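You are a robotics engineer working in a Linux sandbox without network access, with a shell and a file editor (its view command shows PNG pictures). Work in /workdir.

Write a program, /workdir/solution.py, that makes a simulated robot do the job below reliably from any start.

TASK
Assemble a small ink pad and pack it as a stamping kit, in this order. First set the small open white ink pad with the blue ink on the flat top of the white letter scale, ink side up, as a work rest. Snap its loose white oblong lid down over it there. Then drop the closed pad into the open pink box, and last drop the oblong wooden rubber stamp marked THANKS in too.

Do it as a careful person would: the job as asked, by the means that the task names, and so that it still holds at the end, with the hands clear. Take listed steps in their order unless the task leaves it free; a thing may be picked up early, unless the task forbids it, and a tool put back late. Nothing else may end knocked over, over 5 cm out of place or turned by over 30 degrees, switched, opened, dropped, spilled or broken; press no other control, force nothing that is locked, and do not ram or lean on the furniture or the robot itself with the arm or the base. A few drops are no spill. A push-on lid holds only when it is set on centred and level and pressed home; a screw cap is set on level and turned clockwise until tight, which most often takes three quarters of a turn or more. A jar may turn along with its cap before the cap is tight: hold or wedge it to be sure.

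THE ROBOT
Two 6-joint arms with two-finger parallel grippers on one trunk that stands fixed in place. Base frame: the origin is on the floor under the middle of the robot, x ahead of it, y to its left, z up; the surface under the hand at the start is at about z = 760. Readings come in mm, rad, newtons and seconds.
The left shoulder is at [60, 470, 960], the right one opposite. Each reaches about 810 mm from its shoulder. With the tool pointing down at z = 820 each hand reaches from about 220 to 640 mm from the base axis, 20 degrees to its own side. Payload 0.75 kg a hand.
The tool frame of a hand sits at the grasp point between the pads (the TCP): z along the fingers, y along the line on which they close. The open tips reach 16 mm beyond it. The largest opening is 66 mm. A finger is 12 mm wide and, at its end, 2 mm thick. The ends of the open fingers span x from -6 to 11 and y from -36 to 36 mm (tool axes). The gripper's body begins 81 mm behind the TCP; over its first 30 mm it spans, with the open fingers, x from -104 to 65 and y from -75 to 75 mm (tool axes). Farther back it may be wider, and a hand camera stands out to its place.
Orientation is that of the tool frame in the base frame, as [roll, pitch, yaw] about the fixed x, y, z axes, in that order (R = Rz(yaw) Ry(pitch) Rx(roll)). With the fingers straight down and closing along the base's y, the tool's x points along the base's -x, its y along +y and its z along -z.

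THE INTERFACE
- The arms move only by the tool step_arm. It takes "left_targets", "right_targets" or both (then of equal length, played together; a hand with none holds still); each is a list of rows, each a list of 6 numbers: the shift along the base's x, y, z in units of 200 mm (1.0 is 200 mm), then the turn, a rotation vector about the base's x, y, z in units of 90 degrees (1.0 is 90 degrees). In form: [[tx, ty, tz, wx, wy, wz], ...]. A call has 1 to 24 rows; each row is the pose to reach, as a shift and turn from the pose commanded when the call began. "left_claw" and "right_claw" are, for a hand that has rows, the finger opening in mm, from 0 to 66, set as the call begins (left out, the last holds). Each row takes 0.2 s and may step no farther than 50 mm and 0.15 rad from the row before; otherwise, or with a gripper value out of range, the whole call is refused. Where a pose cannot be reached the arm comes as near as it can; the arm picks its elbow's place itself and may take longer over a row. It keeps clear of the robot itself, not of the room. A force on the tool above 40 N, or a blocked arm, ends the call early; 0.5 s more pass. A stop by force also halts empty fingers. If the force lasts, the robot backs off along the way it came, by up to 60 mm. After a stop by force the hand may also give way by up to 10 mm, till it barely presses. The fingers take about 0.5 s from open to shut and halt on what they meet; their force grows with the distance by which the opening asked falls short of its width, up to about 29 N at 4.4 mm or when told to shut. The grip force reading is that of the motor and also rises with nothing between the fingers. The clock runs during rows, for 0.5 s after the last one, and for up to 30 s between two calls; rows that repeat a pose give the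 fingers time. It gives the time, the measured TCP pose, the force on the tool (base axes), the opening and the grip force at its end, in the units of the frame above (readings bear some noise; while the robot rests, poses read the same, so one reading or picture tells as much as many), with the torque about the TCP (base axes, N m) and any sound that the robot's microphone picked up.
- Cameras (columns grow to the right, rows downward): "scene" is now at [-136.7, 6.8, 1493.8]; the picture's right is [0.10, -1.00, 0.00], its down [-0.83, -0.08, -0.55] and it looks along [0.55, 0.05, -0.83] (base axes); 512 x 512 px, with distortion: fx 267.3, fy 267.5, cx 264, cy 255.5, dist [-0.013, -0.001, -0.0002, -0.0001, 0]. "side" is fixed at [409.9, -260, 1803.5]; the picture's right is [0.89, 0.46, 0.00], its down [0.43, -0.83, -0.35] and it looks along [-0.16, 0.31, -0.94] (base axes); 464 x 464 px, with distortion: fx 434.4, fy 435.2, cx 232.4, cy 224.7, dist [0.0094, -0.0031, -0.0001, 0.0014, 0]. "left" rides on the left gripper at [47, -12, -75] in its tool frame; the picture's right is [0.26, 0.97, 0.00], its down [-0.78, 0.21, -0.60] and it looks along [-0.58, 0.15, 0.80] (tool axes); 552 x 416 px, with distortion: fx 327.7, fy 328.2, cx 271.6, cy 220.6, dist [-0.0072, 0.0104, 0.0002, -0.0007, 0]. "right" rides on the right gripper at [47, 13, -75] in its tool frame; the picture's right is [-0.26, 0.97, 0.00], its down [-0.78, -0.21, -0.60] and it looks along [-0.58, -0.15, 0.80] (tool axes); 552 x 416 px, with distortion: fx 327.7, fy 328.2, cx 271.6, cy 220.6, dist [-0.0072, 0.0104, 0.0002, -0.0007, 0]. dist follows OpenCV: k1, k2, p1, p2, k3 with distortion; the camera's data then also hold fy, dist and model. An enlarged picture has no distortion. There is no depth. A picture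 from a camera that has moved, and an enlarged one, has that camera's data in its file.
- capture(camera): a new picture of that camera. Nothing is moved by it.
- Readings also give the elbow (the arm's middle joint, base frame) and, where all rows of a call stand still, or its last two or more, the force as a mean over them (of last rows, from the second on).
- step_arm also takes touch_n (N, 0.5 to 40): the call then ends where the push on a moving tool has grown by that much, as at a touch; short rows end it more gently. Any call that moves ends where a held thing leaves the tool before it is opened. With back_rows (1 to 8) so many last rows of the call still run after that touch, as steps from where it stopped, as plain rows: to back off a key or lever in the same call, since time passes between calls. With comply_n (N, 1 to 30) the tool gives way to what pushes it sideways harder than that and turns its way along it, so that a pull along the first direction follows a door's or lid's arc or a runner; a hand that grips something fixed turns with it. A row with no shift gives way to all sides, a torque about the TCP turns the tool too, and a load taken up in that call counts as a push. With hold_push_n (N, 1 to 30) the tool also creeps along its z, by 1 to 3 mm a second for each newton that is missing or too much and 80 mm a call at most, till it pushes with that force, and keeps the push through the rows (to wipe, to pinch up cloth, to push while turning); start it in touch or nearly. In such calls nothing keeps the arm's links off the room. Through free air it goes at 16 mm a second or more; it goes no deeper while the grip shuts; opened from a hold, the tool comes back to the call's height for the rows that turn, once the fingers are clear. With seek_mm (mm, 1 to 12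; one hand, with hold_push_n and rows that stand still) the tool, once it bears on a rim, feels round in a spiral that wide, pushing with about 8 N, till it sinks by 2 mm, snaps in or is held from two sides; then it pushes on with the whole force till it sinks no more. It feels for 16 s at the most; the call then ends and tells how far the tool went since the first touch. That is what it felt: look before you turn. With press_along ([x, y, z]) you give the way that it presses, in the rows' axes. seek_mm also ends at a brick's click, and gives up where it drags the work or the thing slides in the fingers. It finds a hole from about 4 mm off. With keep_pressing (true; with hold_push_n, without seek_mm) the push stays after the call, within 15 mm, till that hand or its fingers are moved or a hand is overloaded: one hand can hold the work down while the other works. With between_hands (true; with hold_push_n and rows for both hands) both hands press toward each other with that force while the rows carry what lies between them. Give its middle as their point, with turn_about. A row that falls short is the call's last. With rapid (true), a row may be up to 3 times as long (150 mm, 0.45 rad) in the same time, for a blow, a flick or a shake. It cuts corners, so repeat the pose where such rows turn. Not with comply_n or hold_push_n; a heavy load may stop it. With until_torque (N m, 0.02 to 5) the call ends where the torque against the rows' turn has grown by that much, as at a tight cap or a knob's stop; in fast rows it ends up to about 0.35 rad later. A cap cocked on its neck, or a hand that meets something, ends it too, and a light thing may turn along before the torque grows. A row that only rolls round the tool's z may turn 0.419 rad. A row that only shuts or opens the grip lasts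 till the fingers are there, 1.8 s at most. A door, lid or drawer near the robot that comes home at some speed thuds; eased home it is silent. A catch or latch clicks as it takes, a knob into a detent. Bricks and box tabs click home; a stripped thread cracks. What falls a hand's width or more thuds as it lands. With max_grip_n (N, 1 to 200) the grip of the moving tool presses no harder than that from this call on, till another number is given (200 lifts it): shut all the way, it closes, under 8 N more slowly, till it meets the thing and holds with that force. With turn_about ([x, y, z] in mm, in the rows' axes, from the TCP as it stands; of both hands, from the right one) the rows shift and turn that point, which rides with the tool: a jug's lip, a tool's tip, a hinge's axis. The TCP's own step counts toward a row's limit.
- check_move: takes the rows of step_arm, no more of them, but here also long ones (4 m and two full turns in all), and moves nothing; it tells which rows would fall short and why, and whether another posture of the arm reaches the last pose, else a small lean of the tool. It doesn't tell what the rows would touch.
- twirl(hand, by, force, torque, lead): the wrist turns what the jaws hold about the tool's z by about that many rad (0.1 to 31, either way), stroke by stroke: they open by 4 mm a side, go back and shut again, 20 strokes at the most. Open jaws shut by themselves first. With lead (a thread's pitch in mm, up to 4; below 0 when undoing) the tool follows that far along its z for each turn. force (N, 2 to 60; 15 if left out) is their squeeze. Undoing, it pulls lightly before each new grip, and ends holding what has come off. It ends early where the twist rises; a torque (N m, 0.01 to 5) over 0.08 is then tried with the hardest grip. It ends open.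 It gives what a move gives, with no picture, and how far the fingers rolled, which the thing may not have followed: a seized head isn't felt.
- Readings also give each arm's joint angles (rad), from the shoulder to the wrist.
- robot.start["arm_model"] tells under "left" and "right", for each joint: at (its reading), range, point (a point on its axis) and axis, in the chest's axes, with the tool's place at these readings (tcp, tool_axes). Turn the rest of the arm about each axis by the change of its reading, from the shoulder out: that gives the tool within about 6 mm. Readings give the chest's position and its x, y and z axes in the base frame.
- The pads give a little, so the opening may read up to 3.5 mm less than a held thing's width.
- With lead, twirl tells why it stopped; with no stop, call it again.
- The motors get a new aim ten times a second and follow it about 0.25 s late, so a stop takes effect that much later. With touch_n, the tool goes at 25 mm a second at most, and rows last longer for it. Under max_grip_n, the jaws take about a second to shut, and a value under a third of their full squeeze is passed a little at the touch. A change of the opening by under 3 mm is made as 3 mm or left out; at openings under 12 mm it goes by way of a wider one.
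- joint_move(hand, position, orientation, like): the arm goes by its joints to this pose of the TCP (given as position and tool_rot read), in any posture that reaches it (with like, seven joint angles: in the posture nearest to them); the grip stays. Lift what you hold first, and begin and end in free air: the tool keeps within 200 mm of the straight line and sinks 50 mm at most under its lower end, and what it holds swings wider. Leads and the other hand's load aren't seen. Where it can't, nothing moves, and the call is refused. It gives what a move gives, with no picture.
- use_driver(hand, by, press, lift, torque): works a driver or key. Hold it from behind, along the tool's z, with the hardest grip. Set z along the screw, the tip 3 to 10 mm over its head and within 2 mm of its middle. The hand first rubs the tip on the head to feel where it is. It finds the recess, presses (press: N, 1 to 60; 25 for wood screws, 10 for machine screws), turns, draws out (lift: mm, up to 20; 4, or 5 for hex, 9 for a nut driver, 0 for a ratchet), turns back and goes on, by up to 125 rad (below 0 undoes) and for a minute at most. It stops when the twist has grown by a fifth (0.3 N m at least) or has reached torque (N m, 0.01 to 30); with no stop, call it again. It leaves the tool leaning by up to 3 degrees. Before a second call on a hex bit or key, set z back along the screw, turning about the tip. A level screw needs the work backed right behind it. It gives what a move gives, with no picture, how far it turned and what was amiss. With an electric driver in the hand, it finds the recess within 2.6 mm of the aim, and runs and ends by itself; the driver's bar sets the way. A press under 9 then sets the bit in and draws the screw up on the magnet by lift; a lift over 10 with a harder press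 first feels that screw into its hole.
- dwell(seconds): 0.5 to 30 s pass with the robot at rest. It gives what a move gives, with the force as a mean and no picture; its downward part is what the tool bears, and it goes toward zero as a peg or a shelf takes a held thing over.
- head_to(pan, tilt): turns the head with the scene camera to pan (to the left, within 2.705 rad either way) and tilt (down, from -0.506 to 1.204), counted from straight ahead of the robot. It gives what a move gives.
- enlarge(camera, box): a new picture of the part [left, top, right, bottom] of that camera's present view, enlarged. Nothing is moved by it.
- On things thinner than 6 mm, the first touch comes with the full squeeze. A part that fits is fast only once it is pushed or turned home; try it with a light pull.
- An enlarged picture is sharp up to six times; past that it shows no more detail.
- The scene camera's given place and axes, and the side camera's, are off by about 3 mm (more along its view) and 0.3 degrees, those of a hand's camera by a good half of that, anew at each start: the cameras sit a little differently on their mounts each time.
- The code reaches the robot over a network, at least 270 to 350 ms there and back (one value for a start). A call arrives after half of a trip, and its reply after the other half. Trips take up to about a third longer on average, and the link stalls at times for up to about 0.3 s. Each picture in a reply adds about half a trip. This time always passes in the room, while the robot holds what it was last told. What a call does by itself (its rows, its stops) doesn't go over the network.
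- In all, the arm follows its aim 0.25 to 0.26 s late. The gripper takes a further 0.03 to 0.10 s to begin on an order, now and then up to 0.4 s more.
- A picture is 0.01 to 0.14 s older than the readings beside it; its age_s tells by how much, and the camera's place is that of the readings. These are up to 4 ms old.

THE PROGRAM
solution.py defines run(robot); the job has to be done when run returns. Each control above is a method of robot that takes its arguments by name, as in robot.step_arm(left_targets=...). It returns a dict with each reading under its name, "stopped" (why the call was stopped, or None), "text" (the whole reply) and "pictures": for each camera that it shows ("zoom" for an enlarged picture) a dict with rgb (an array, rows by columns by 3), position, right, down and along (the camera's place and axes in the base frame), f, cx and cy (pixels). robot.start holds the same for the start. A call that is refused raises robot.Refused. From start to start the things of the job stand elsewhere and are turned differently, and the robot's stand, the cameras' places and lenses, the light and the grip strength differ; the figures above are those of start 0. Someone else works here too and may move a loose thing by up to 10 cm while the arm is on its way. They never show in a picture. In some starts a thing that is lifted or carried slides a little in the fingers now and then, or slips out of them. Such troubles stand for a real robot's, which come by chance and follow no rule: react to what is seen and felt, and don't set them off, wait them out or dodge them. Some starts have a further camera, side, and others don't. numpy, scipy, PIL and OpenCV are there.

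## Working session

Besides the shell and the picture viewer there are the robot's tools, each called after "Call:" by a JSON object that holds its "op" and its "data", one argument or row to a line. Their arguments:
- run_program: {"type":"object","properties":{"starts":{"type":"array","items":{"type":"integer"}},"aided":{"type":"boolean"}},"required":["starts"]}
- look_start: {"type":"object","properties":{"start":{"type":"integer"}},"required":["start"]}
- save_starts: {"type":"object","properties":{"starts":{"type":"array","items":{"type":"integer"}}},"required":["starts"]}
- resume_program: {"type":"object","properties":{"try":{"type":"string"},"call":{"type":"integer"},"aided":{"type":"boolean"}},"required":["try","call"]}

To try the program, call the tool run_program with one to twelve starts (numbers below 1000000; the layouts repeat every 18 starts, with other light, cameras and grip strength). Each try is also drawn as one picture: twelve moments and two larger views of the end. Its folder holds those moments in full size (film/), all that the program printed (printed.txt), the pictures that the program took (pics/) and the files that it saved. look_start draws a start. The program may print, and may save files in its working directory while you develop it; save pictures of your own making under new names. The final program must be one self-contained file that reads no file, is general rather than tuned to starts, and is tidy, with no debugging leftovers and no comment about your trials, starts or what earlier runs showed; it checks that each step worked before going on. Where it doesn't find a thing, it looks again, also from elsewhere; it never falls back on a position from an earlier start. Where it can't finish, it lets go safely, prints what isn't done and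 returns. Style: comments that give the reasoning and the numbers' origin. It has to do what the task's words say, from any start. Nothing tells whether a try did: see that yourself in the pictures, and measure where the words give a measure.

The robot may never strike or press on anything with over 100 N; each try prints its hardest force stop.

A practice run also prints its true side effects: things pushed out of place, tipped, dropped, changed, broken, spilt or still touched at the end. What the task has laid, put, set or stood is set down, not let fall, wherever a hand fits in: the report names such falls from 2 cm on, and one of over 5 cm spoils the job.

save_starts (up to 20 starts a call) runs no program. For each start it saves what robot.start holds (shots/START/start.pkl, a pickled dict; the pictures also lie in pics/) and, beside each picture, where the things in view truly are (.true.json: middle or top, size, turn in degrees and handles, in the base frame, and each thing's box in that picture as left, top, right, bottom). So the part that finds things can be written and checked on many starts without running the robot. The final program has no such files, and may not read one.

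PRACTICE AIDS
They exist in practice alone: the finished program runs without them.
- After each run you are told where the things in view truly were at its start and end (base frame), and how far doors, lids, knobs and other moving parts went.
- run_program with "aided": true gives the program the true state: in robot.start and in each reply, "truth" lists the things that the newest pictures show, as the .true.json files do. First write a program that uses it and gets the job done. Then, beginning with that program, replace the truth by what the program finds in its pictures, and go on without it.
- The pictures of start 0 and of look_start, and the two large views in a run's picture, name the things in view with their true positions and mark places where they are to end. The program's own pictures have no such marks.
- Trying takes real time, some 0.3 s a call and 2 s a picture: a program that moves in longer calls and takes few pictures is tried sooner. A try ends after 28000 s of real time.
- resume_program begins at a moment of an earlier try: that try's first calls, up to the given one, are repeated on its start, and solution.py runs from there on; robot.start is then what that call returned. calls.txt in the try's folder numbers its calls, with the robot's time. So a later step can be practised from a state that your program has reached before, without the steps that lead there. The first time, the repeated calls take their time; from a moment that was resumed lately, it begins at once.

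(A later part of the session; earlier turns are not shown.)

```bash
cd /workdir && ls && wc -l src/*.py && cat src/a_geometry.py && cat src/b_vision.py
```

```text
__pycache__
ba.py
ba2.py
build.py
dev.py
dims.py
ds.py
exp1.py
fing.py
kin.py
lg.sh
lib0.py
main.py
o1.txt
o2.txt
pics
pk.py
rs.py
runs
seat.py
sheet.py
shots
solution.py
src
src_v0
src_v1
start0
t1.py
t2.py
t3.py
t4.py
t5.py
t6.py
t7.py
tvis.py
wrap.py
   77 src/a_geometry.py
  358 src/b_vision.py
  235 src/c_arm.py
  223 src/d_bench.py
  325 src/e_job.py
 1218 total
import itertools

import cv2
import numpy as np
from scipy.ndimage import gaussian_filter1d, map_coordinates, maximum_filter1d
from scipy.spatial.transform import Rotation

# ---------------------------------------------------------------------------
# Poses are 4 x 4 matrices in mm. A thing's frame has its origin in the middle
# of its underside, x along its length and z up.
# ---------------------------------------------------------------------------

TABLE_Z = 760.0                      # from the robot's description
DEG = np.pi / 180


def frame(shift=(0, 0, 0), turn=(0, 0, 0)):
    """The pose with this shift and this rotation vector or matrix."""
    pose = np.eye(4)
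    turn = np.asarray(turn, float)
    pose[:3, :3] = turn if turn.ndim == 2 else cv2.Rodrigues(turn)[0]
    pose[:3, 3] = shift
    return pose


def lying(x, y, z, yaw):
    return frame((x, y, z), (0, 0, yaw))


def inverse(pose):
    return frame(-pose[:3, :3].T @ pose[:3, 3], pose[:3, :3].T)


def apply(pose, points):
    return np.asarray(points, float) @ pose[:3, :3].T + pose[:3, 3]


def shifted(pose, by):
    """The pose moved along the base axes."""
    return frame(by) @ pose


def difference(a, b):
    """Shift and rotation vector, in base axes, that take pose b to pose a."""
    return np.r_[a[:3, 3] - b[:3, 3], Rotation.from_matrix(a[:3, :3] @ b[:3, :3].T).as_rotvec()]


def nudged(pose, step):
    """The counterpart of difference: nudged(b, difference(a, b)) is a."""
    return frame(pose[:3, 3] + step[:3], frame(turn=step[3:])[:3, :3] @ pose[:3, :3])


def yaw_of(pose):
    return np.arctan2(pose[1, 0], pose[0, 0])


def tilt_of(pose):
    return np.arccos(np.clip(pose[2, 2], -1, 1))


def levelled(pose):
    return lying(*pose[:3, 3], yaw_of(pose))


def apart(a, b):
    """Distance of two poses as seen from above."""
    return np.hypot(*(a[:2, 3] - b[:2, 3]))


def outline(length, width, z, radius=0.0, middle=(0, 0)):
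    """Points round a level rectangle with rounded corners, counter-clockwise."""
    points = []
    for quarter, (sx, sy) in enumerate([(1, 1), (-1, 1), (-1, -1), (1, -1)]):
        for angle in (quarter + np.linspace(0, 1, 4 if radius else 1)) * np.pi / 2:
            points.append((middle[0] + sx * (length / 2 - radius) + radius * np.cos(angle),
                           middle[1] + sy * (width / 2 - radius) + radius * np.sin(angle), z))
    return np.array(points)


# ---------------------------------------------------------------------------
# Seeing: a patch of colour suggests where a thing is, then the edges of its
# model are fitted to the picture. The share of edges found tells it from
# look-alikes.
# ---------------------------------------------------------------------------

# How far a fit may stray from its guess along and about the base axes (mm, rad).
FLAT = np.array([50, 50, 0.01, 1e-4, 1e-4, 1])
LEVEL = np.array([50, 50, 1, 0.001, 0.001, 1])
FREE = np.array([50, 50, 50, 0.1, 0.1, 1])


class Picture:
    """A picture without distortion or colour cast, and its camera's pose."""

    def __init__(self, data):
        self.focal = np.array([data["f"], data.get("fy", data["f"])])
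        self.centre = np.array([data["cx"], data["cy"]])
        axes = np.column_stack([data["right"], data["down"], data["along"]])
        self.pose = frame(data["position"], Rotation.from_matrix(axes).as_matrix())
        rgb = np.asarray(data["rgb"], np.float32)
        if "dist" in data:
            lens = np.array([[self.focal[0], 0, self.centre[0]], [0, self.focal[1], self.centre[1]], [0, 0, 1]])
            rgb = cv2.undistort(rgb, lens, np.asarray(data["dist"], float))
        rgb = cv2.GaussianBlur(rgb, (0, 0), 0.7)
        # Table and scale are white and make up most of what is bright in every view.
        least = rgb.min(axis=2)
        white = np.median(rgb[least >= 0.75 * np.percentile(least, 90)], axis=0)
        red, green, blue = np.moveaxis(rgb / np.maximum(white, 1), 2, 0)
        # Ratios do not depend on shade, so they pick out patches; differences
        # blur evenly to both sides, so they place edges.
        self.maps = {
            "blue": (blue - red) / (blue + red + 0.15),
            "ink": 1 - red,
            "tan": (red - blue) / (red + blue + 0.15),
            "wood": red - blue,
            "rose": (red - green) / (red + green + 0.15),
            "pink": red - green,
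            "green": (green - np.maximum(red, blue)) / (green + 0.1),
            "dark": 1 - (red + green + blue) / 3,
        }
        self.size = np.array(least.shape[::-1])

    def project(self, points):
        seen = apply(inverse(self.pose), points)
        return self.centre + self.focal * seen[..., :2] / np.maximum(seen[..., 2:], 1)

    def on_level(self, pixels, z):
        """Where the rays of these pixels meet the level z."""
        slopes = (np.asarray(pixels, float) - self.centre) / self.focal
        rays = np.c_[slopes, np.ones(len(slopes))] @ self.pose[:3, :3].T
        return self.pose[:3, 3] + rays * (z - self.pose[2, 3]) / np.minimum(rays[:, 2:], -0.05)

    def pixels_per_mm(self, point):
        return self.focal[0] / max(apply(inverse(self.pose), point)[2], 20)

    def shows(self, pixels, margin=2):
        return np.all((pixels > margin) & (pixels < self.size - 1 - margin), axis=-1)

    def sample(self, name, pixels):
        return map_coordinates(self.maps[name], [pixels[..., 1], pixels[..., 0]], order=1, mode="nearest")

    def bare(self, points):
        """Whether all these points show as plain white, in light or in shade."""
        pixels = self.project(points)
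        return all(np.abs(self.sample(name, pixels)).max() < most for name, most in (("dark", 0.4), ("tan", 0.06), ("rose", 0.06)))

    def patches(self, mask, z, least_area, most_area):
        """The patches of a mask as polygons on the level z, if their hull's area (mm2) fits."""
        mask = cv2.morphologyEx(mask.astype(np.uint8), cv2.MORPH_OPEN, np.ones((3, 3), np.uint8))
        for contour in cv2.findContours(mask, cv2.RETR_EXTERNAL, cv2.CHAIN_APPROX_NONE)[0]:
            polygon = self.on_level(contour[:, 0], z)[:, :2].astype(np.float32)
            if least_area < cv2.contourArea(cv2.convexHull(polygon)) < most_area:
                yield polygon

    def edge_offsets(self, name, pixels, normals, reach):
        """How far along each normal the map falls most steeply (pixels), and by how much."""
        steps = np.arange(-np.ceil(reach) - 3, np.ceil(reach) + 3.1, 0.5)
        lines = pixels[:, None] + steps[:, None] * normals[:, None]
        across = normals[:, None, ::-1] * (1, -1)
        profile = sum(self.sample(name, lines + side * across) for side in (-1.5, 0, 1.5)) / 3
        fall = -gaussian_filter1d(profile, 1.5, axis=1, order=1, mode="nearest")
        best = np.argmax(fall * np.exp(-(steps / (2 * reach)) ** 2) * (np.abs(steps) <= reach), axis=1)
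        best = np.clip(best, 6, len(steps) - 7)
        rows = np.arange(len(best))
        before, peak, after = (fall[rows, best + k] for k in (-1, 0, 1))
        fine = np.clip(0.5 * (after - before) / np.maximum(2 * peak - before - after, 1e-6), -1, 1)
        return steps[best] + 0.5 * fine, profile[rows, best - 4] - profile[rows, best + 4]


def ring(points):
    """The sides of a polygon as pairs of points."""
    return np.stack([points, np.roll(points, -1, axis=0)], axis=1)


def silhouette(points, picture, pose):
    """The sides of a convex body's outline, counter-clockwise as the camera sees them."""
    pixels = picture.project(apply(pose, points)).astype(np.float32)
    return ring(points[cv2.convexHull(pixels, clockwise=True, returnPoints=False)[:, 0]])


def long_axis(polygon):
    """Middle and direction of the rectangle that encloses a polygon."""
    corners = cv2.boxPoints(cv2.minAreaRect(polygon))
    side = max(corners[1] - corners[0], corners[2] - corners[1], key=np.linalg.norm)
    return corners.mean(axis=0), np.arctan2(side[1], side[0])


class Model:
    """What a thing looks like. Its edges run with the colour on their left."""

    colour = "ink"                   # the map whose edges are fitted
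    rough = None                     # another map for the first, wide steps
    contrast = 0.1                   # the least fall of that map at an edge
    spacing = 1.5                    # mm between the points tried along an edge
    slack = 0.6                      # mm by which the thing may differ from its model
    reach = 6.0                      # mm by which a first guess may be off
    enough = 0.7                     # share of the edge points that must be found
    give = FREE                      # what a close view can tell of its pose

    def edges(self, picture, pose):
        raise NotImplementedError

    def guesses(self, picture, z):
        """Rough poses of the thing, if it rests on the level z."""
        return []

    def plausible(self, picture, pose):
        return True

    def fit(self, picture, pose, give):
        """Refine a pose; give is how far its six coordinates may be off (mm, rad).

        Returns the pose and the share of the edge points that bear it out.
        """
        guess, share = pose, 0.0
        for part in (1, 1, 0.6, 0.4, 0.25, 0.2, 0.15, 0.1, 0.1):
            scale = picture.pixels_per_mm(pose[:3, 3])
            points, ways = [], []
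            for start, end in self.edges(picture, pose):
                count = int(np.linalg.norm(end - start) / self.spacing)
                points += [start + (end - start) * (k + 1) / (count + 1) for k in range(count)]
                ways += [(end - start) / np.linalg.norm(end - start)] * count
            if len(points) < 12:
                return pose, 0.0
            points, ways = np.array(points), np.array(ways)
            pixels = picture.project(apply(pose, points))
            along = picture.project(apply(pose, points + ways)) - pixels
            normals = along[:, ::-1] * (-1, 1) / np.maximum(np.linalg.norm(along, axis=1), 1e-6)[:, None]
            reach = max(part * self.reach * scale, 2.0)
            colour = self.rough if self.rough and part > 0.3 else self.colour
            offsets, falls = picture.edge_offsets(colour, pixels, normals, reach)
            found = picture.shows(pixels) & (falls > self.contrast)
            if found.sum() < 12:
                return pose, 0.0
            steps = np.diag([0.1] * 3 + [0.001] * 3)
            slopes = np.array([((picture.project(apply(nudged(pose, step), points)) - pixels) * normals).sum(axis=1)
                               / step.sum() for step in steps]).T
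            step, prior = np.zeros(6), np.diag(1 / np.square(give))
            for spread in np.array([1, 0.5, 0.3]) * reach:
                weights = found / (1 + ((offsets - slopes @ step) / spread) ** 2) ** 2
                step = np.linalg.solve((slopes.T * weights) @ slopes + prior,
                                       (slopes.T * weights) @ offsets + prior @ difference(guess, pose))
            pose = nudged(pose, step)
            share = np.mean(found & (np.abs(offsets - slopes @ step) < max(1.0, self.slack * scale)))
        return pose, share

    def find(self, picture, z, give, expected=()):
        """All poses at which the picture shows the thing, the best first."""
        fits = [self.fit(picture, guess, give) for guess in [*expected, *self.guesses(picture, z)]]
        fits.sort(key=lambda fit: -fit[1])
        return [pose for pose, share in fits if share >= self.enough and self.plausible(picture, pose)]


class Felt(Model):
    """The open pad, by its blue felt: the white base hardly shows on white."""

    body = np.vstack([outline(54.8, 27.9, z, radius=3) for z in (6.9, 13.0)])
    rough = "blue"                   # colour is blurred, but tells the felt from the base in shadow

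    def edges(self, picture, pose):
        return silhouette(self.body, picture, pose)

    def guesses(self, picture, z):
        for patch in picture.patches(picture.maps["blue"] > 0.16, z + 10, 800, 3400):
            (x, y), yaw = long_axis(patch)
            yield lying(x, y, z, yaw)

    def plausible(self, picture, pose):
        return np.median(picture.sample("blue", picture.project(apply(pose, outline(40, 16, 13, 6))))) > 0.14


class Label(Model):
    """The lid, by the three by three blue squares printed on it."""

    middle = 4.0                     # the squares lie this far toward the words DYE INK
    pitch, square = 8.45, 7.05
    spacing, slack, reach, contrast, enough = 1.7, 0.35, 1.5, 0.04, 0.6

    def __init__(self, height):
        self.height = height
        places = [(self.middle + i * self.pitch, j * self.pitch) for i in (-1, 0, 1) for j in (-1, 0, 1)]
        self.sides = np.vstack([ring(outline(self.square, self.square, self.height, middle=p)) for p in places])
        # The whole label's darkness at two pixels a mm, words as bars, tells its two ends apart.
        x, y = np.meshgrid(np.arange(-30, 30.1, 0.5), np.arange(-15, 15.1, 0.5))
        marks = [(px, py, self.square, self.square, 0.47 - 0.0125 * (px - self.middle - py)) for px, py in places]
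        marks += [(self.middle + px, 0, *rest) for px, *rest in
                  [(14.8, 1, 24, 0.4), (19.1, 5.7, 19, 0.35), (-17.7, 3.5, 19, 0.22), (-26.1, 2.7, 17, 0.25)]]
        ink = sum(dark * (np.abs(x - px) < long / 2) * (np.abs(y - py) < wide / 2) for px, py, long, wide, dark in marks)
        self.print = self.unshaded(cv2.GaussianBlur(ink, (0, 0), 1.2))

    @staticmethod
    def unshaded(ink):
        return (ink - cv2.GaussianBlur(ink, (0, 0), 10)).astype(np.float32)

    def edges(self, picture, pose):
        return self.sides

    def match(self, picture, pose, margin):
        """Slide the label by up to margin mm in its own plane: best correlation and pose."""
        x, y = np.meshgrid(np.arange(-30 - margin, 30.1 + margin, 0.5), np.arange(-15 - margin, 15.1 + margin, 0.5))
        seen = picture.sample("ink", picture.project(apply(pose, np.stack([x, y, 0 * x + self.height], axis=-1))))
        scores = cv2.matchTemplate(self.unshaded(np.minimum(seen, 0.8)), self.print, cv2.TM_CCOEFF_NORMED)
        _, score, _, (column, row) = cv2.minMaxLoc(scores)
        return score, pose @ frame((column / 2 - margin, row / 2 - margin, 0))

    def fit(self, picture, pose, give):
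        """The squares fit in four turns; the words tell which is right."""
        pose, share = super().fit(picture, pose, give)
        middle = frame((self.middle, 0, 0))
        turned = [pose @ middle @ lying(0, 0, 0, k * np.pi / 2) @ inverse(middle) for k in range(4)]
        return max(turned, key=lambda pose: self.match(picture, pose, 1)[0]) if share >= self.enough else pose, share

    def guesses(self, picture, z):
        mask = cv2.morphologyEx((picture.maps["blue"] > 0.1).astype(np.uint8), cv2.MORPH_CLOSE, np.ones((9, 9), np.uint8))
        for patch in picture.patches(mask, z + self.height, 100, 1100):
            (x, y), _ = long_axis(patch)
            score, pose = max((self.match(picture, lying(x, y, z, yaw) @ frame((-self.middle, 0, 0)), 7)
                               for yaw in np.arange(0, 360, 7.5) * DEG), key=lambda match: match[0])
            if score > 0.4:
                yield pose

    def plausible(self, picture, pose):
        squares = picture.project(apply(pose, self.sides.reshape(9, 8, 3).mean(axis=1)))
        return np.mean(picture.sample("blue", squares)) > 0.06 and self.match(picture, pose, 1)[0] > 0.65


class Block(Model):
    """The stamp, by the outline of its wood, which has eased edges."""

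    body = np.vstack([outline(61.2 - inset, 33.5 - inset, z, radius=2)
                      for z, inset in ((4.2, 3), (5.7, 0), (23.5, 0), (25, 3))])
    colour, contrast, slack, redness = "wood", 0.04, 1.0, 0.6

    def edges(self, picture, pose):
        return silhouette(self.body, picture, pose)

    def guesses(self, picture, z):
        for patch in picture.patches(picture.maps["wood"] > 0.08, z + 14, 1300, 6000):
            (x, y), yaw = long_axis(patch)
            for turn in (0, -25 * DEG, 25 * DEG, 90 * DEG):      # its sides widen the patch
                yield lying(x, y, z, yaw + turn)

    def plausible(self, picture, pose):
        """It is tan rather than pink, at least on its sides: glare can turn its top white."""
        pixels = picture.project(apply(pose, np.vstack([outline(58, 30, z, 8) for z in (10, 18, 25)])))
        tan, rose = picture.sample("tan", pixels), picture.sample("rose", pixels)
        return np.mean((tan > 0.03) & (rose < self.redness * tan)) > 0.3


class Tumbled(Block):
    """The stamp after a fall, with any long face up: a block midway between its width and its height."""

    body = np.vstack([outline(60, 29, z, radius=2) for z in (2, 28)])
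    slack, give, redness = 3.5, LEVEL, 1.0       # its red rubber may show


class Carton(Model):
    """The box, by the pink outer walls that face the camera."""

    top, foot = outline(131, 131, 97), outline(131, 131, 0)
    colour, contrast, spacing, slack, reach, enough = "pink", 0.04, 4.0, 1.5, 25.0, 0.5

    def edges(self, picture, pose):
        eye = inverse(pose)[:3] @ picture.pose[:, 3]
        facing = [eye[:2] @ (a + b)[:2] / 131 > 131 for a, b in ring(self.foot)]
        sides = []
        for k in np.nonzero(facing)[0]:
            n = (k + 1) % 4
            sides += [(self.foot[k], self.foot[n]), (self.top[n], self.top[k])]
            sides += [(self.top[k], self.foot[k])] * (not facing[k - 1])
            sides += [(self.foot[n], self.top[n])] * (not facing[n])
        return sides

    def guesses(self, picture, z):
        # A gold ribbon parts the wall into two patches; closing joins them.
        mask = cv2.morphologyEx((picture.maps["rose"] > 0.1).astype(np.uint8), cv2.MORPH_OPEN, np.ones((3, 3), np.uint8))
        gap = int(25 * picture.pixels_per_mm((400, 0, z))) | 1
        mask = cv2.morphologyEx(mask, cv2.MORPH_CLOSE, np.ones((1, gap), np.uint8))
        for patch in picture.patches(mask, z, 3000, 90000):
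            # The walls' feet are the patch's near side; pink cards may join it behind.
            rays = patch - picture.pose[:2, 3]
            distance = np.linalg.norm(rays, axis=1)
            near = np.c_[patch, np.full(len(patch), z)][distance < distance.min() + 110]
            for yaw in np.arange(0, 90, 15) * DEG:
                pose = lying(*picture.pose[:2, 3], z, yaw)
                low, high = (extreme(apply(inverse(pose), near), axis=0)[:2] for extreme in (np.min, np.max))
                yield pose @ frame((*np.where(low > 0, low + 65, np.where(high < 0, high - 65, (low + high) / 2)), 0))

    def plausible(self, picture, pose):
        """Unlike a pink card, it is not pink in the middle."""
        return np.median(picture.sample("rose", picture.project(apply(pose, outline(70, 70, 97, 20))))) < 0.1


class Rim(Model):
    """The box from close above, by the pink line round its white lining; the hand hides much of it."""

    colour, contrast, spacing, slack, reach, enough, give = "pink", 0.03, 3.0, 0.8, 20.0, 0.2, LEVEL

    def edges(self, picture, pose):
        return ring(outline(127, 127, 97)[::-1])


class Panel(Model):
    """The scale, by its green display and the round black button beside it."""

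    display = outline(24, 60, 18, middle=(-86, 0))
    button = np.vstack([outline(17.5, 17.5, z, 8.7, middle=(-86, -55)) for z in (18, 20)])
    colour, contrast, slack, enough = "dark", 0.06, 1.0, 0.8

    def edges(self, picture, pose):
        return np.vstack([ring(self.display), silhouette(self.button, picture, pose)])

    def guesses(self, picture, z):
        for patch in picture.patches(picture.maps["green"] > 0.02, z + 18, 800, 2200):
            (x, y), yaw = long_axis(patch)
            for turn in (-90 * DEG, 90 * DEG):
                yield lying(x, y, z, yaw + turn) @ frame((86, 0, 0))

    def plausible(self, picture, pose):
        return np.median(picture.sample("dark", picture.project(apply(pose, outline(13, 13, 20, 6, (-86, -55)))))) > 0.4


class Fingers(Model):
    """The fingertips in the tool's frame, as a hand camera sees them against the table."""

    # The outer edge, the tip and the far inner edge; y counts from the gripping face.
    rim = np.array([(11.8, 8.9, -1.0), (8.5, 0.4, 16.4), (-1.6, 0.2, 15.8), (-10.9, 2.6, -11.0)])
    colour, contrast, spacing, slack, reach, enough = "dark", 0.25, 1.0, 0.3, 8.0, 0.8

    def __init__(self, opening):
        one = self.rim + (0, opening / 2, 0)
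        self.sides = np.vstack([ring(one)[:3], ring(one[::-1] * (1, -1, 1))[:3]])

    def edges(self, picture, pose):
        return self.sides
```

```bash
cd /workdir && cat src/e_job.py
```

```text
# ---------------------------------------------------------------------------
# The job goes in rounds: clear the hands, look at the table, do the next
# step. So each step is checked before the next, and a setback costs a round.
# ---------------------------------------------------------------------------

class Job:
    def __init__(self, robot):
        self.robot, self.bench = robot, Bench()
        self.arms = [Arm(robot, "left"), Arm(robot, "right")]
        self.view = None                         # the head's whole picture, with both hands parked
        self.covered = False                     # whether the lid has been on the pad since the ink was last seen
        # Where the lid is aimed, in mm along and across the pad; it slips over the ink from 2.5 mm off.
        self.aims = itertools.cycle([(0, 0), (0, 0), (0, 2), (0, -2), (2, 0), (-2, 0)])
        self.packed, self.relayed = [], []

    # Looking

    def glance(self, thing, guess):
        """Look closely with the head at where the thing is thought to be."""
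        guess = self.bench.resting(thing, guess)
        picture = photograph(self.robot, "scene", self.view, thing.around(guess, 25))
        fits = list(filter(self.bench.in_front, thing.model.find(picture, guess[2, 3], FLAT, [guess])))
        if fits:
            self.bench.sighted(thing, fits[0])
        return bool(fits)

    def survey(self, thing):
        """Look with the head: where the thing was, then over the whole table in three parts."""
        if thing.pose is not None and self.glance(thing, thing.pose):
            return True
        for y in sorted((0, 330, -330), key=lambda y: 0 if thing.pose is None else abs(y - thing.pose[1, 3])):
            picture = photograph(self.robot, "scene", self.view, outline(420, 440, TABLE_Z, middle=(410, y)))
            if any(self.glance(thing, guess) for guess in filter(self.bench.in_front, thing.model.find(picture, TABLE_Z, FLAT))):
                return True
        return False

    def search(self, thing):
        """Look from above with the hands, also behind and into the box."""
        bench = self.bench
        places = [(x, y) for x in (380, 240) for y in (130, -130, 420, -420)]
        likely = next((known.pose[:2, 3] for known in (thing, bench.box) if known.pose is not None), (400, 0))
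        places += [] if bench.box.pose is None else [bench.box.pose[:2, 3] - (50, 0)]
        for x, y in sorted(places, key=lambda place: np.hypot(*np.add(place, (70, 0)) - likely)):
            arm, goal = self.arms[int(y < 0)], lying(x, y, TABLE_Z + 230, 0) @ DOWN
            if arm.stretch(goal) < REACH:
                self.travel(arm, goal, within=10)
                for pose in filter(bench.in_front, thing.model.find(arm.picture(), TABLE_Z, thing.model.give)):
                    thing.pose, thing.surveyed = bench.resting(thing, thing.like(pose, thing.pose)), False
                    return True
        return False

    def take_stock(self):
        """Find all that is not packed yet; returns the things that do not show."""
        bench, pad, lid = self.bench, self.bench.pad, self.bench.lid
        self.view = photograph(self.robot, "scene")
        missing = [thing for thing in (bench.box, bench.scale) if not self.survey(thing)]
        inky = bench.closed not in self.packed and self.survey(pad)
        if inky and bench.closed.pose is not None:
            bench.unshut()
        top = lid if bench.closed.pose is None else bench.closed
        missing += [thing for thing in (top, bench.stamp) if thing not in self.packed and not self.survey(thing)]
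        missing = [thing for thing in missing
                   if (thing is bench.stamp and top not in self.packed) or not self.search(thing)]
        if inky:
            self.covered = False
        elif top is lid and bench.on_pad(lid.pose):          # snapped or not: lifting the lid will tell
            pad.pose, self.covered = lying(*lid.pose[:2, 3], pad.pose[2, 3], yaw_of(lid.pose)), True
        elif top is lid and self.search(pad):
            self.covered = False
        elif top is lid and self.covered and lid not in missing:         # the ink has gone along with the lid
            bench.shut(lid.pose)
        elif top is lid:
            missing.append(pad)
        return missing

    def look(self, arm, thing, model=None):
        """Find a near thing with the hand's camera. As it lies level at a known height, it shows where the hand truly is."""
        model, askew = model or thing.model, []
        for points in (thing.around(thing.pose, 20), None):
            picture = arm.picture(points)
            for seen in model.find(picture, thing.pose[2, 3], model.give, [thing.pose]):
                if apart(seen, thing.pose) < 150:
                    seen = thing.like(seen, thing.pose)
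                    for pose in [thing.pose] * thing.surveyed + [self.bench.resting(thing, seen)]:
                        if arm.calibrate(pose @ inverse(seen) @ arm.pose):
                            thing.pose, thing.surveyed = pose, False
                            return True
                    askew.append(seen)
        if askew:                                # it may lie on something; an outline alone can also mislead
            level = model.find(picture, thing.pose[2, 3], LEVEL, [thing.pose])
            thing.pose = next((thing.like(pose, thing.pose) for pose in level if apart(pose, askew[0]) < 30), askew[0])
            thing.surveyed = False
        return bool(askew)

    def check_grip(self, arm):
        """See how the thing sits in the fingers now: it may have slid down or swung between them."""
        thing, held = arm.held, arm.pose @ arm.grip
        if not arm.holding():
            raise Setback(f"the {thing.name} is not in the fingers")
        tips = arm.pose @ inverse(DOWN)
        guesses = [shifted(tips @ leaning(0, swing, 0) @ inverse(tips) @ held, (0, 0, -slide))
                   for slide in (0, 3, 6, 9, -3) for swing in (0, -14, 14)]
        fits = thing.model.find(arm.picture(thing.around(held, 14)), held[2, 3], thing.model.give, guesses)
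        if fits:
            arm.grip = inverse(arm.pose) @ thing.like(fits[0], held)

    # Handling

    def travel(self, arm, goal, margin=20.0, within=3.0):
        """Keep the margin from all on the table, but carry things no higher than need be; the other hand makes way."""
        for other in self.arms:
            if other is not arm and apart(other.pose, self.parking(other)) > 50:
                self.park(other)
        body = self.bench.body(arm, arm.opening)
        poses = [arm.pose_at(joints) for joints in arm.path(goal)]
        heights = np.array([pose[2, 3] for pose in poses])
        clear = heights + margin - [self.bench.headroom(pose, body, margin, [arm.held]) for pose in poses]
        levels = np.maximum(maximum_filter1d(clear, 3), heights.min() if arm.held else heights)
        arm.move(goal, within, [shifted(pose, (0, 0, lift)) for pose, lift in zip(poses, levels - heights)])

    def hover(self, arm, goal, back, margin=20.0, within=3.0):
        """Stand back from a tool pose along the fingers, so that the camera sees what lies there."""
        pose = goal @ frame((back / 4, 0, -back))
        short = margin - self.bench.headroom(pose, self.bench.body(arm, arm.opening), margin, [arm.held])
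        self.travel(arm, shifted(pose, (0, 0, max(0, short))), margin, within)

    def approach(self, arm, base, plan, back):
        """Bring the held thing over the scale or the box, and follow if that has been moved meanwhile."""
        for _ in range(3):
            expected = base.pose
            self.hover(arm, self.planned(plan(arm)), back, within=6)
            self.survey(base)
            if apart(base.pose, expected) < 10:
                return
        raise Setback(f"the {base.name} keeps moving")

    @staticmethod
    def parking(arm):
        """High and to the side, out of the head's view of the work."""
        return lying(280, 420 * arm.sign, TABLE_Z + 270, 0) @ DOWN

    def park(self, arm):
        if arm.pose[2, 3] < TABLE_Z + 200:
            self.travel(arm, self.parking(arm), within=30)
        if not arm.parked:
            arm.jump(self.parking(arm))

    @staticmethod
    def planned(goal):
        if goal is None:
            raise Setback("no hand gets to the place")
        return goal

    def take(self, arm, thing):
        """Close in on the thing in two stages, looking at each; start over if it has been moved."""
        arm.fingers(OPEN)
        for _ in range(4):
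            planned = thing.pose
            grip = inverse(self.planned(self.bench.plan_grip(arm, thing))) @ planned
            for back, margin, within in ((70, 20, 6), (20, 4, 2)):
                self.hover(arm, thing.pose @ inverse(grip), back, margin, within)
                arm.check_mount()
                if not self.look(arm, thing):
                    raise Setback(f"the {thing.name} is not where it was")
                if np.any(np.abs(difference(thing.pose, planned)) > np.repeat([12, 10 * DEG], 3)):
                    break
            else:
                break
        else:
            raise Setback(f"the {thing.name} keeps moving")
        goal = thing.pose @ inverse(grip)
        arm.move(goal @ frame((0, 0, -thing.size[2] + thing.tips - 3)), within=2)
        short = arm.lower(goal, (4, 0))
        if short > 1.5 and arm.lower(goal, [-min(short, 4)]) > 5:
            raise Setback(f"a finger landed on something beside the {thing.name}")
        arm.held, arm.grip = thing, inverse(arm.pose) @ thing.pose
        arm.fingers(0, thing.squeeze)
        if not arm.holding():
            raise Setback(f"the fingers missed the {thing.name}")

    def let_go(self, arm, opening):
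        thing, arm.held = arm.held, None
        thing.pose, thing.surveyed = self.bench.resting(thing, arm.pose @ arm.grip), False
        arm.fingers(opening)

    def put_down(self, arm, goal):
        """Set the held thing down gently; the tool stays about 1.5 mm above its aim."""
        place = self.bench.resting(arm.held, goal @ arm.grip)
        self.travel(arm, shifted(goal, (0, 0, 20)))
        self.check_grip(arm)
        arm.lower(place @ inverse(arm.grip), (5, -1.5))
        self.let_go(arm, OPEN)

    def fetch(self, thing, toward, plan):
        """Take the thing; returns the hand if there is a plan for it, else sets it down where it is better to take."""
        bench = self.bench
        near, far = sorted(self.arms, key=lambda arm: np.hypot(*(arm.shoulder - toward.pose[:3, 3])[:2]))
        arm = next((arm for arm in (near, far) if bench.plan_grip(arm, thing) is not None), None)
        if arm is None:
            bench.ease()
            raise Setback(f"no hand gets at the {thing.name}")
        self.take(arm, thing)
        if plan(arm) is not None:
            return arm
        place = bench.plan_handover(arm, near, self.view)
        if place is None or self.relayed.count(thing) > 1:
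            bench.ease()
        self.relayed.append(thing)
        self.put_down(arm, self.planned(place))
        return None

    def clear_hands(self):
        """Put back whatever is still held, and park."""
        bench = self.bench
        for arm in self.arms:
            if arm.held:
                arm.note(self.robot.dwell(seconds=0.5))
                if arm.holding():
                    back = bench.plan_set(arm, bench.resting(arm.held, arm.held.pose), [bench.pad] * self.covered)
                    self.put_down(arm, self.planned(back if back is not None else bench.plan_handover(arm, arm, self.view)))
                else:
                    bench.fell(arm.held)
                    self.let_go(arm, OPEN)
        for arm in sorted(self.arms, key=lambda arm: arm.pose[2, 3]):
            self.park(arm)

    # The steps

    def rest_pad(self, arm):
        self.approach(arm, self.bench.scale, self.bench.plan_rest, 20)
        self.put_down(arm, self.planned(self.bench.plan_rest(arm)))

    def snap_lid(self, arm):
        bench, pad = self.bench, self.bench.pad
        self.glance(pad, pad.pose)
        snapped = False
        for attempt in range(4):
            # With the seat at this place in the tool's frame, the camera sees the ink past lid and fingers.
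            aside = frame(arm.grip[:3, 3] - (29, 56 * arm.sign, 46))
            self.travel(arm, self.planned(bench.plan_seat(arm)) @ aside, margin=12)
            self.check_grip(arm)
            if not self.look(arm, pad):
                break
            self.covered = False
            if attempt == 3 or not bench.on_scale(pad):
                raise Setback("the lid does not go on")
            snapped = self.seat_lid(arm)
        if not snapped:
            raise Setback("the ink pad is not where it was")
        # No ink is left on the scale: the pad has come up with the lid, so the snap holds.
        bench.shut(bench.lid.like(pad.pose, arm.pose @ arm.grip))
        arm.held, arm.grip = bench.closed, arm.grip @ frame((0, 0, -SEATED))
        self.put_down(arm, self.planned(bench.plan_set(arm, bench.closed.pose)))

    def seat_lid(self, arm):
        """Lower the lid over the ink and, if it gets down to the base, press it home; returns whether it snapped."""
        seat = self.bench.pad.pose @ frame((*next(self.aims), SEATED))
        seat = self.bench.pad.like(seat, arm.pose @ arm.grip)
        arm.move(shifted(seat, (0, 0, 20)) @ inverse(arm.grip))
        self.check_grip(arm)
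        arm.move(shifted(seat, (0, 0, 12)) @ inverse(arm.grip), within=0.8)
        # The lid rests 1.7 mm above its seat on the base, 7 mm above it on the ink.
        self.covered = arm.lower(seat @ inverse(arm.grip), (5, 1)) < 4.4
        return self.covered and arm.press((7, 14, 21, 28), "snap")

    def pack(self, arm):
        bench, box, thing = self.bench, self.bench.box, arm.held
        self.approach(arm, box, bench.plan_release, 130)
        if thing is bench.closed and self.glance(bench.pad, thing.pose):
            raise Setback("the lid has come off")
        if not (self.look(arm, box, Rim()) or box.surveyed):
            raise Setback("the box is not under the hand")
        self.check_grip(arm)
        goal = self.planned(bench.plan_release(arm))
        above = max(0, TABLE_Z + box.size[2] + 12 - (goal @ arm.grip)[2, 3])
        self.travel(arm, shifted(goal, (0, 0, above)), margin=8, within=2)
        if arm.lower(goal, above * np.array([0.75, 0.5, 0.25, 0])) > 10:
            raise Setback("the hand does not get into the box")
        self.let_go(arm, thing.size[1] + 6)
        self.hover(arm, arm.pose, 90, within=10)
        arm.fingers(OPEN)
        if self.look(arm, thing) and bench.in_box(thing):
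            self.packed.append(thing)

    def left_to_do(self):
        bench, shut = self.bench, self.bench.closed.pose is not None
        steps = [("set the ink pad on the scale", shut or bench.on_scale(bench.pad),
                  (bench.pad, bench.scale, bench.plan_rest, self.rest_pad)),
                 ("snap the lid on", shut, (bench.lid, bench.pad, bench.plan_seat, self.snap_lid)),
                 ("drop the closed pad into the box", bench.closed in self.packed,
                  (bench.closed, bench.box, bench.plan_release, self.pack)),
                 ("drop the stamp into the box", bench.stamp in self.packed,
                  (bench.stamp, bench.box, bench.plan_release, self.pack))]
        return {words: step for words, done, step in steps if not done}

    def work(self):
        """One round: see how things stand and do the first step that is left."""
        missing = self.take_stock()
        self.packed += [thing for thing in (self.bench.closed, self.bench.stamp)
                        if thing not in self.packed and self.bench.in_box(thing)]
        for thing, base, plan, step in self.left_to_do().values():
            if thing in missing or base in missing or self.bench.box.pose is None:
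                raise Setback("not to be seen: " + ", ".join(thing.name for thing in missing))
            if self.covered and self.bench.on_pad(self.bench.lid.pose):
                thing, plan = self.bench.lid, lambda arm: None       # the lid goes aside first
            arm = self.fetch(thing, base, plan)
            if arm:
                step(arm)
            return


def run(robot):
    job = Job(robot)
    robot.head_to(pan=0, tilt=0.95)              # the table's working part in the middle of the picture
    for rounds_left in range(20, -3, -1):        # six are needed at most without setbacks; the last only clear the hands
        try:
            job.clear_hands()
            if rounds_left <= 0 or not job.left_to_do():
                break
            job.work()
        except (Setback, robot.Refused) as setback:
            print("Setback:", setback)
    print("Not done: " + "; ".join(job.left_to_do()) if job.left_to_do() else "Done.")
```

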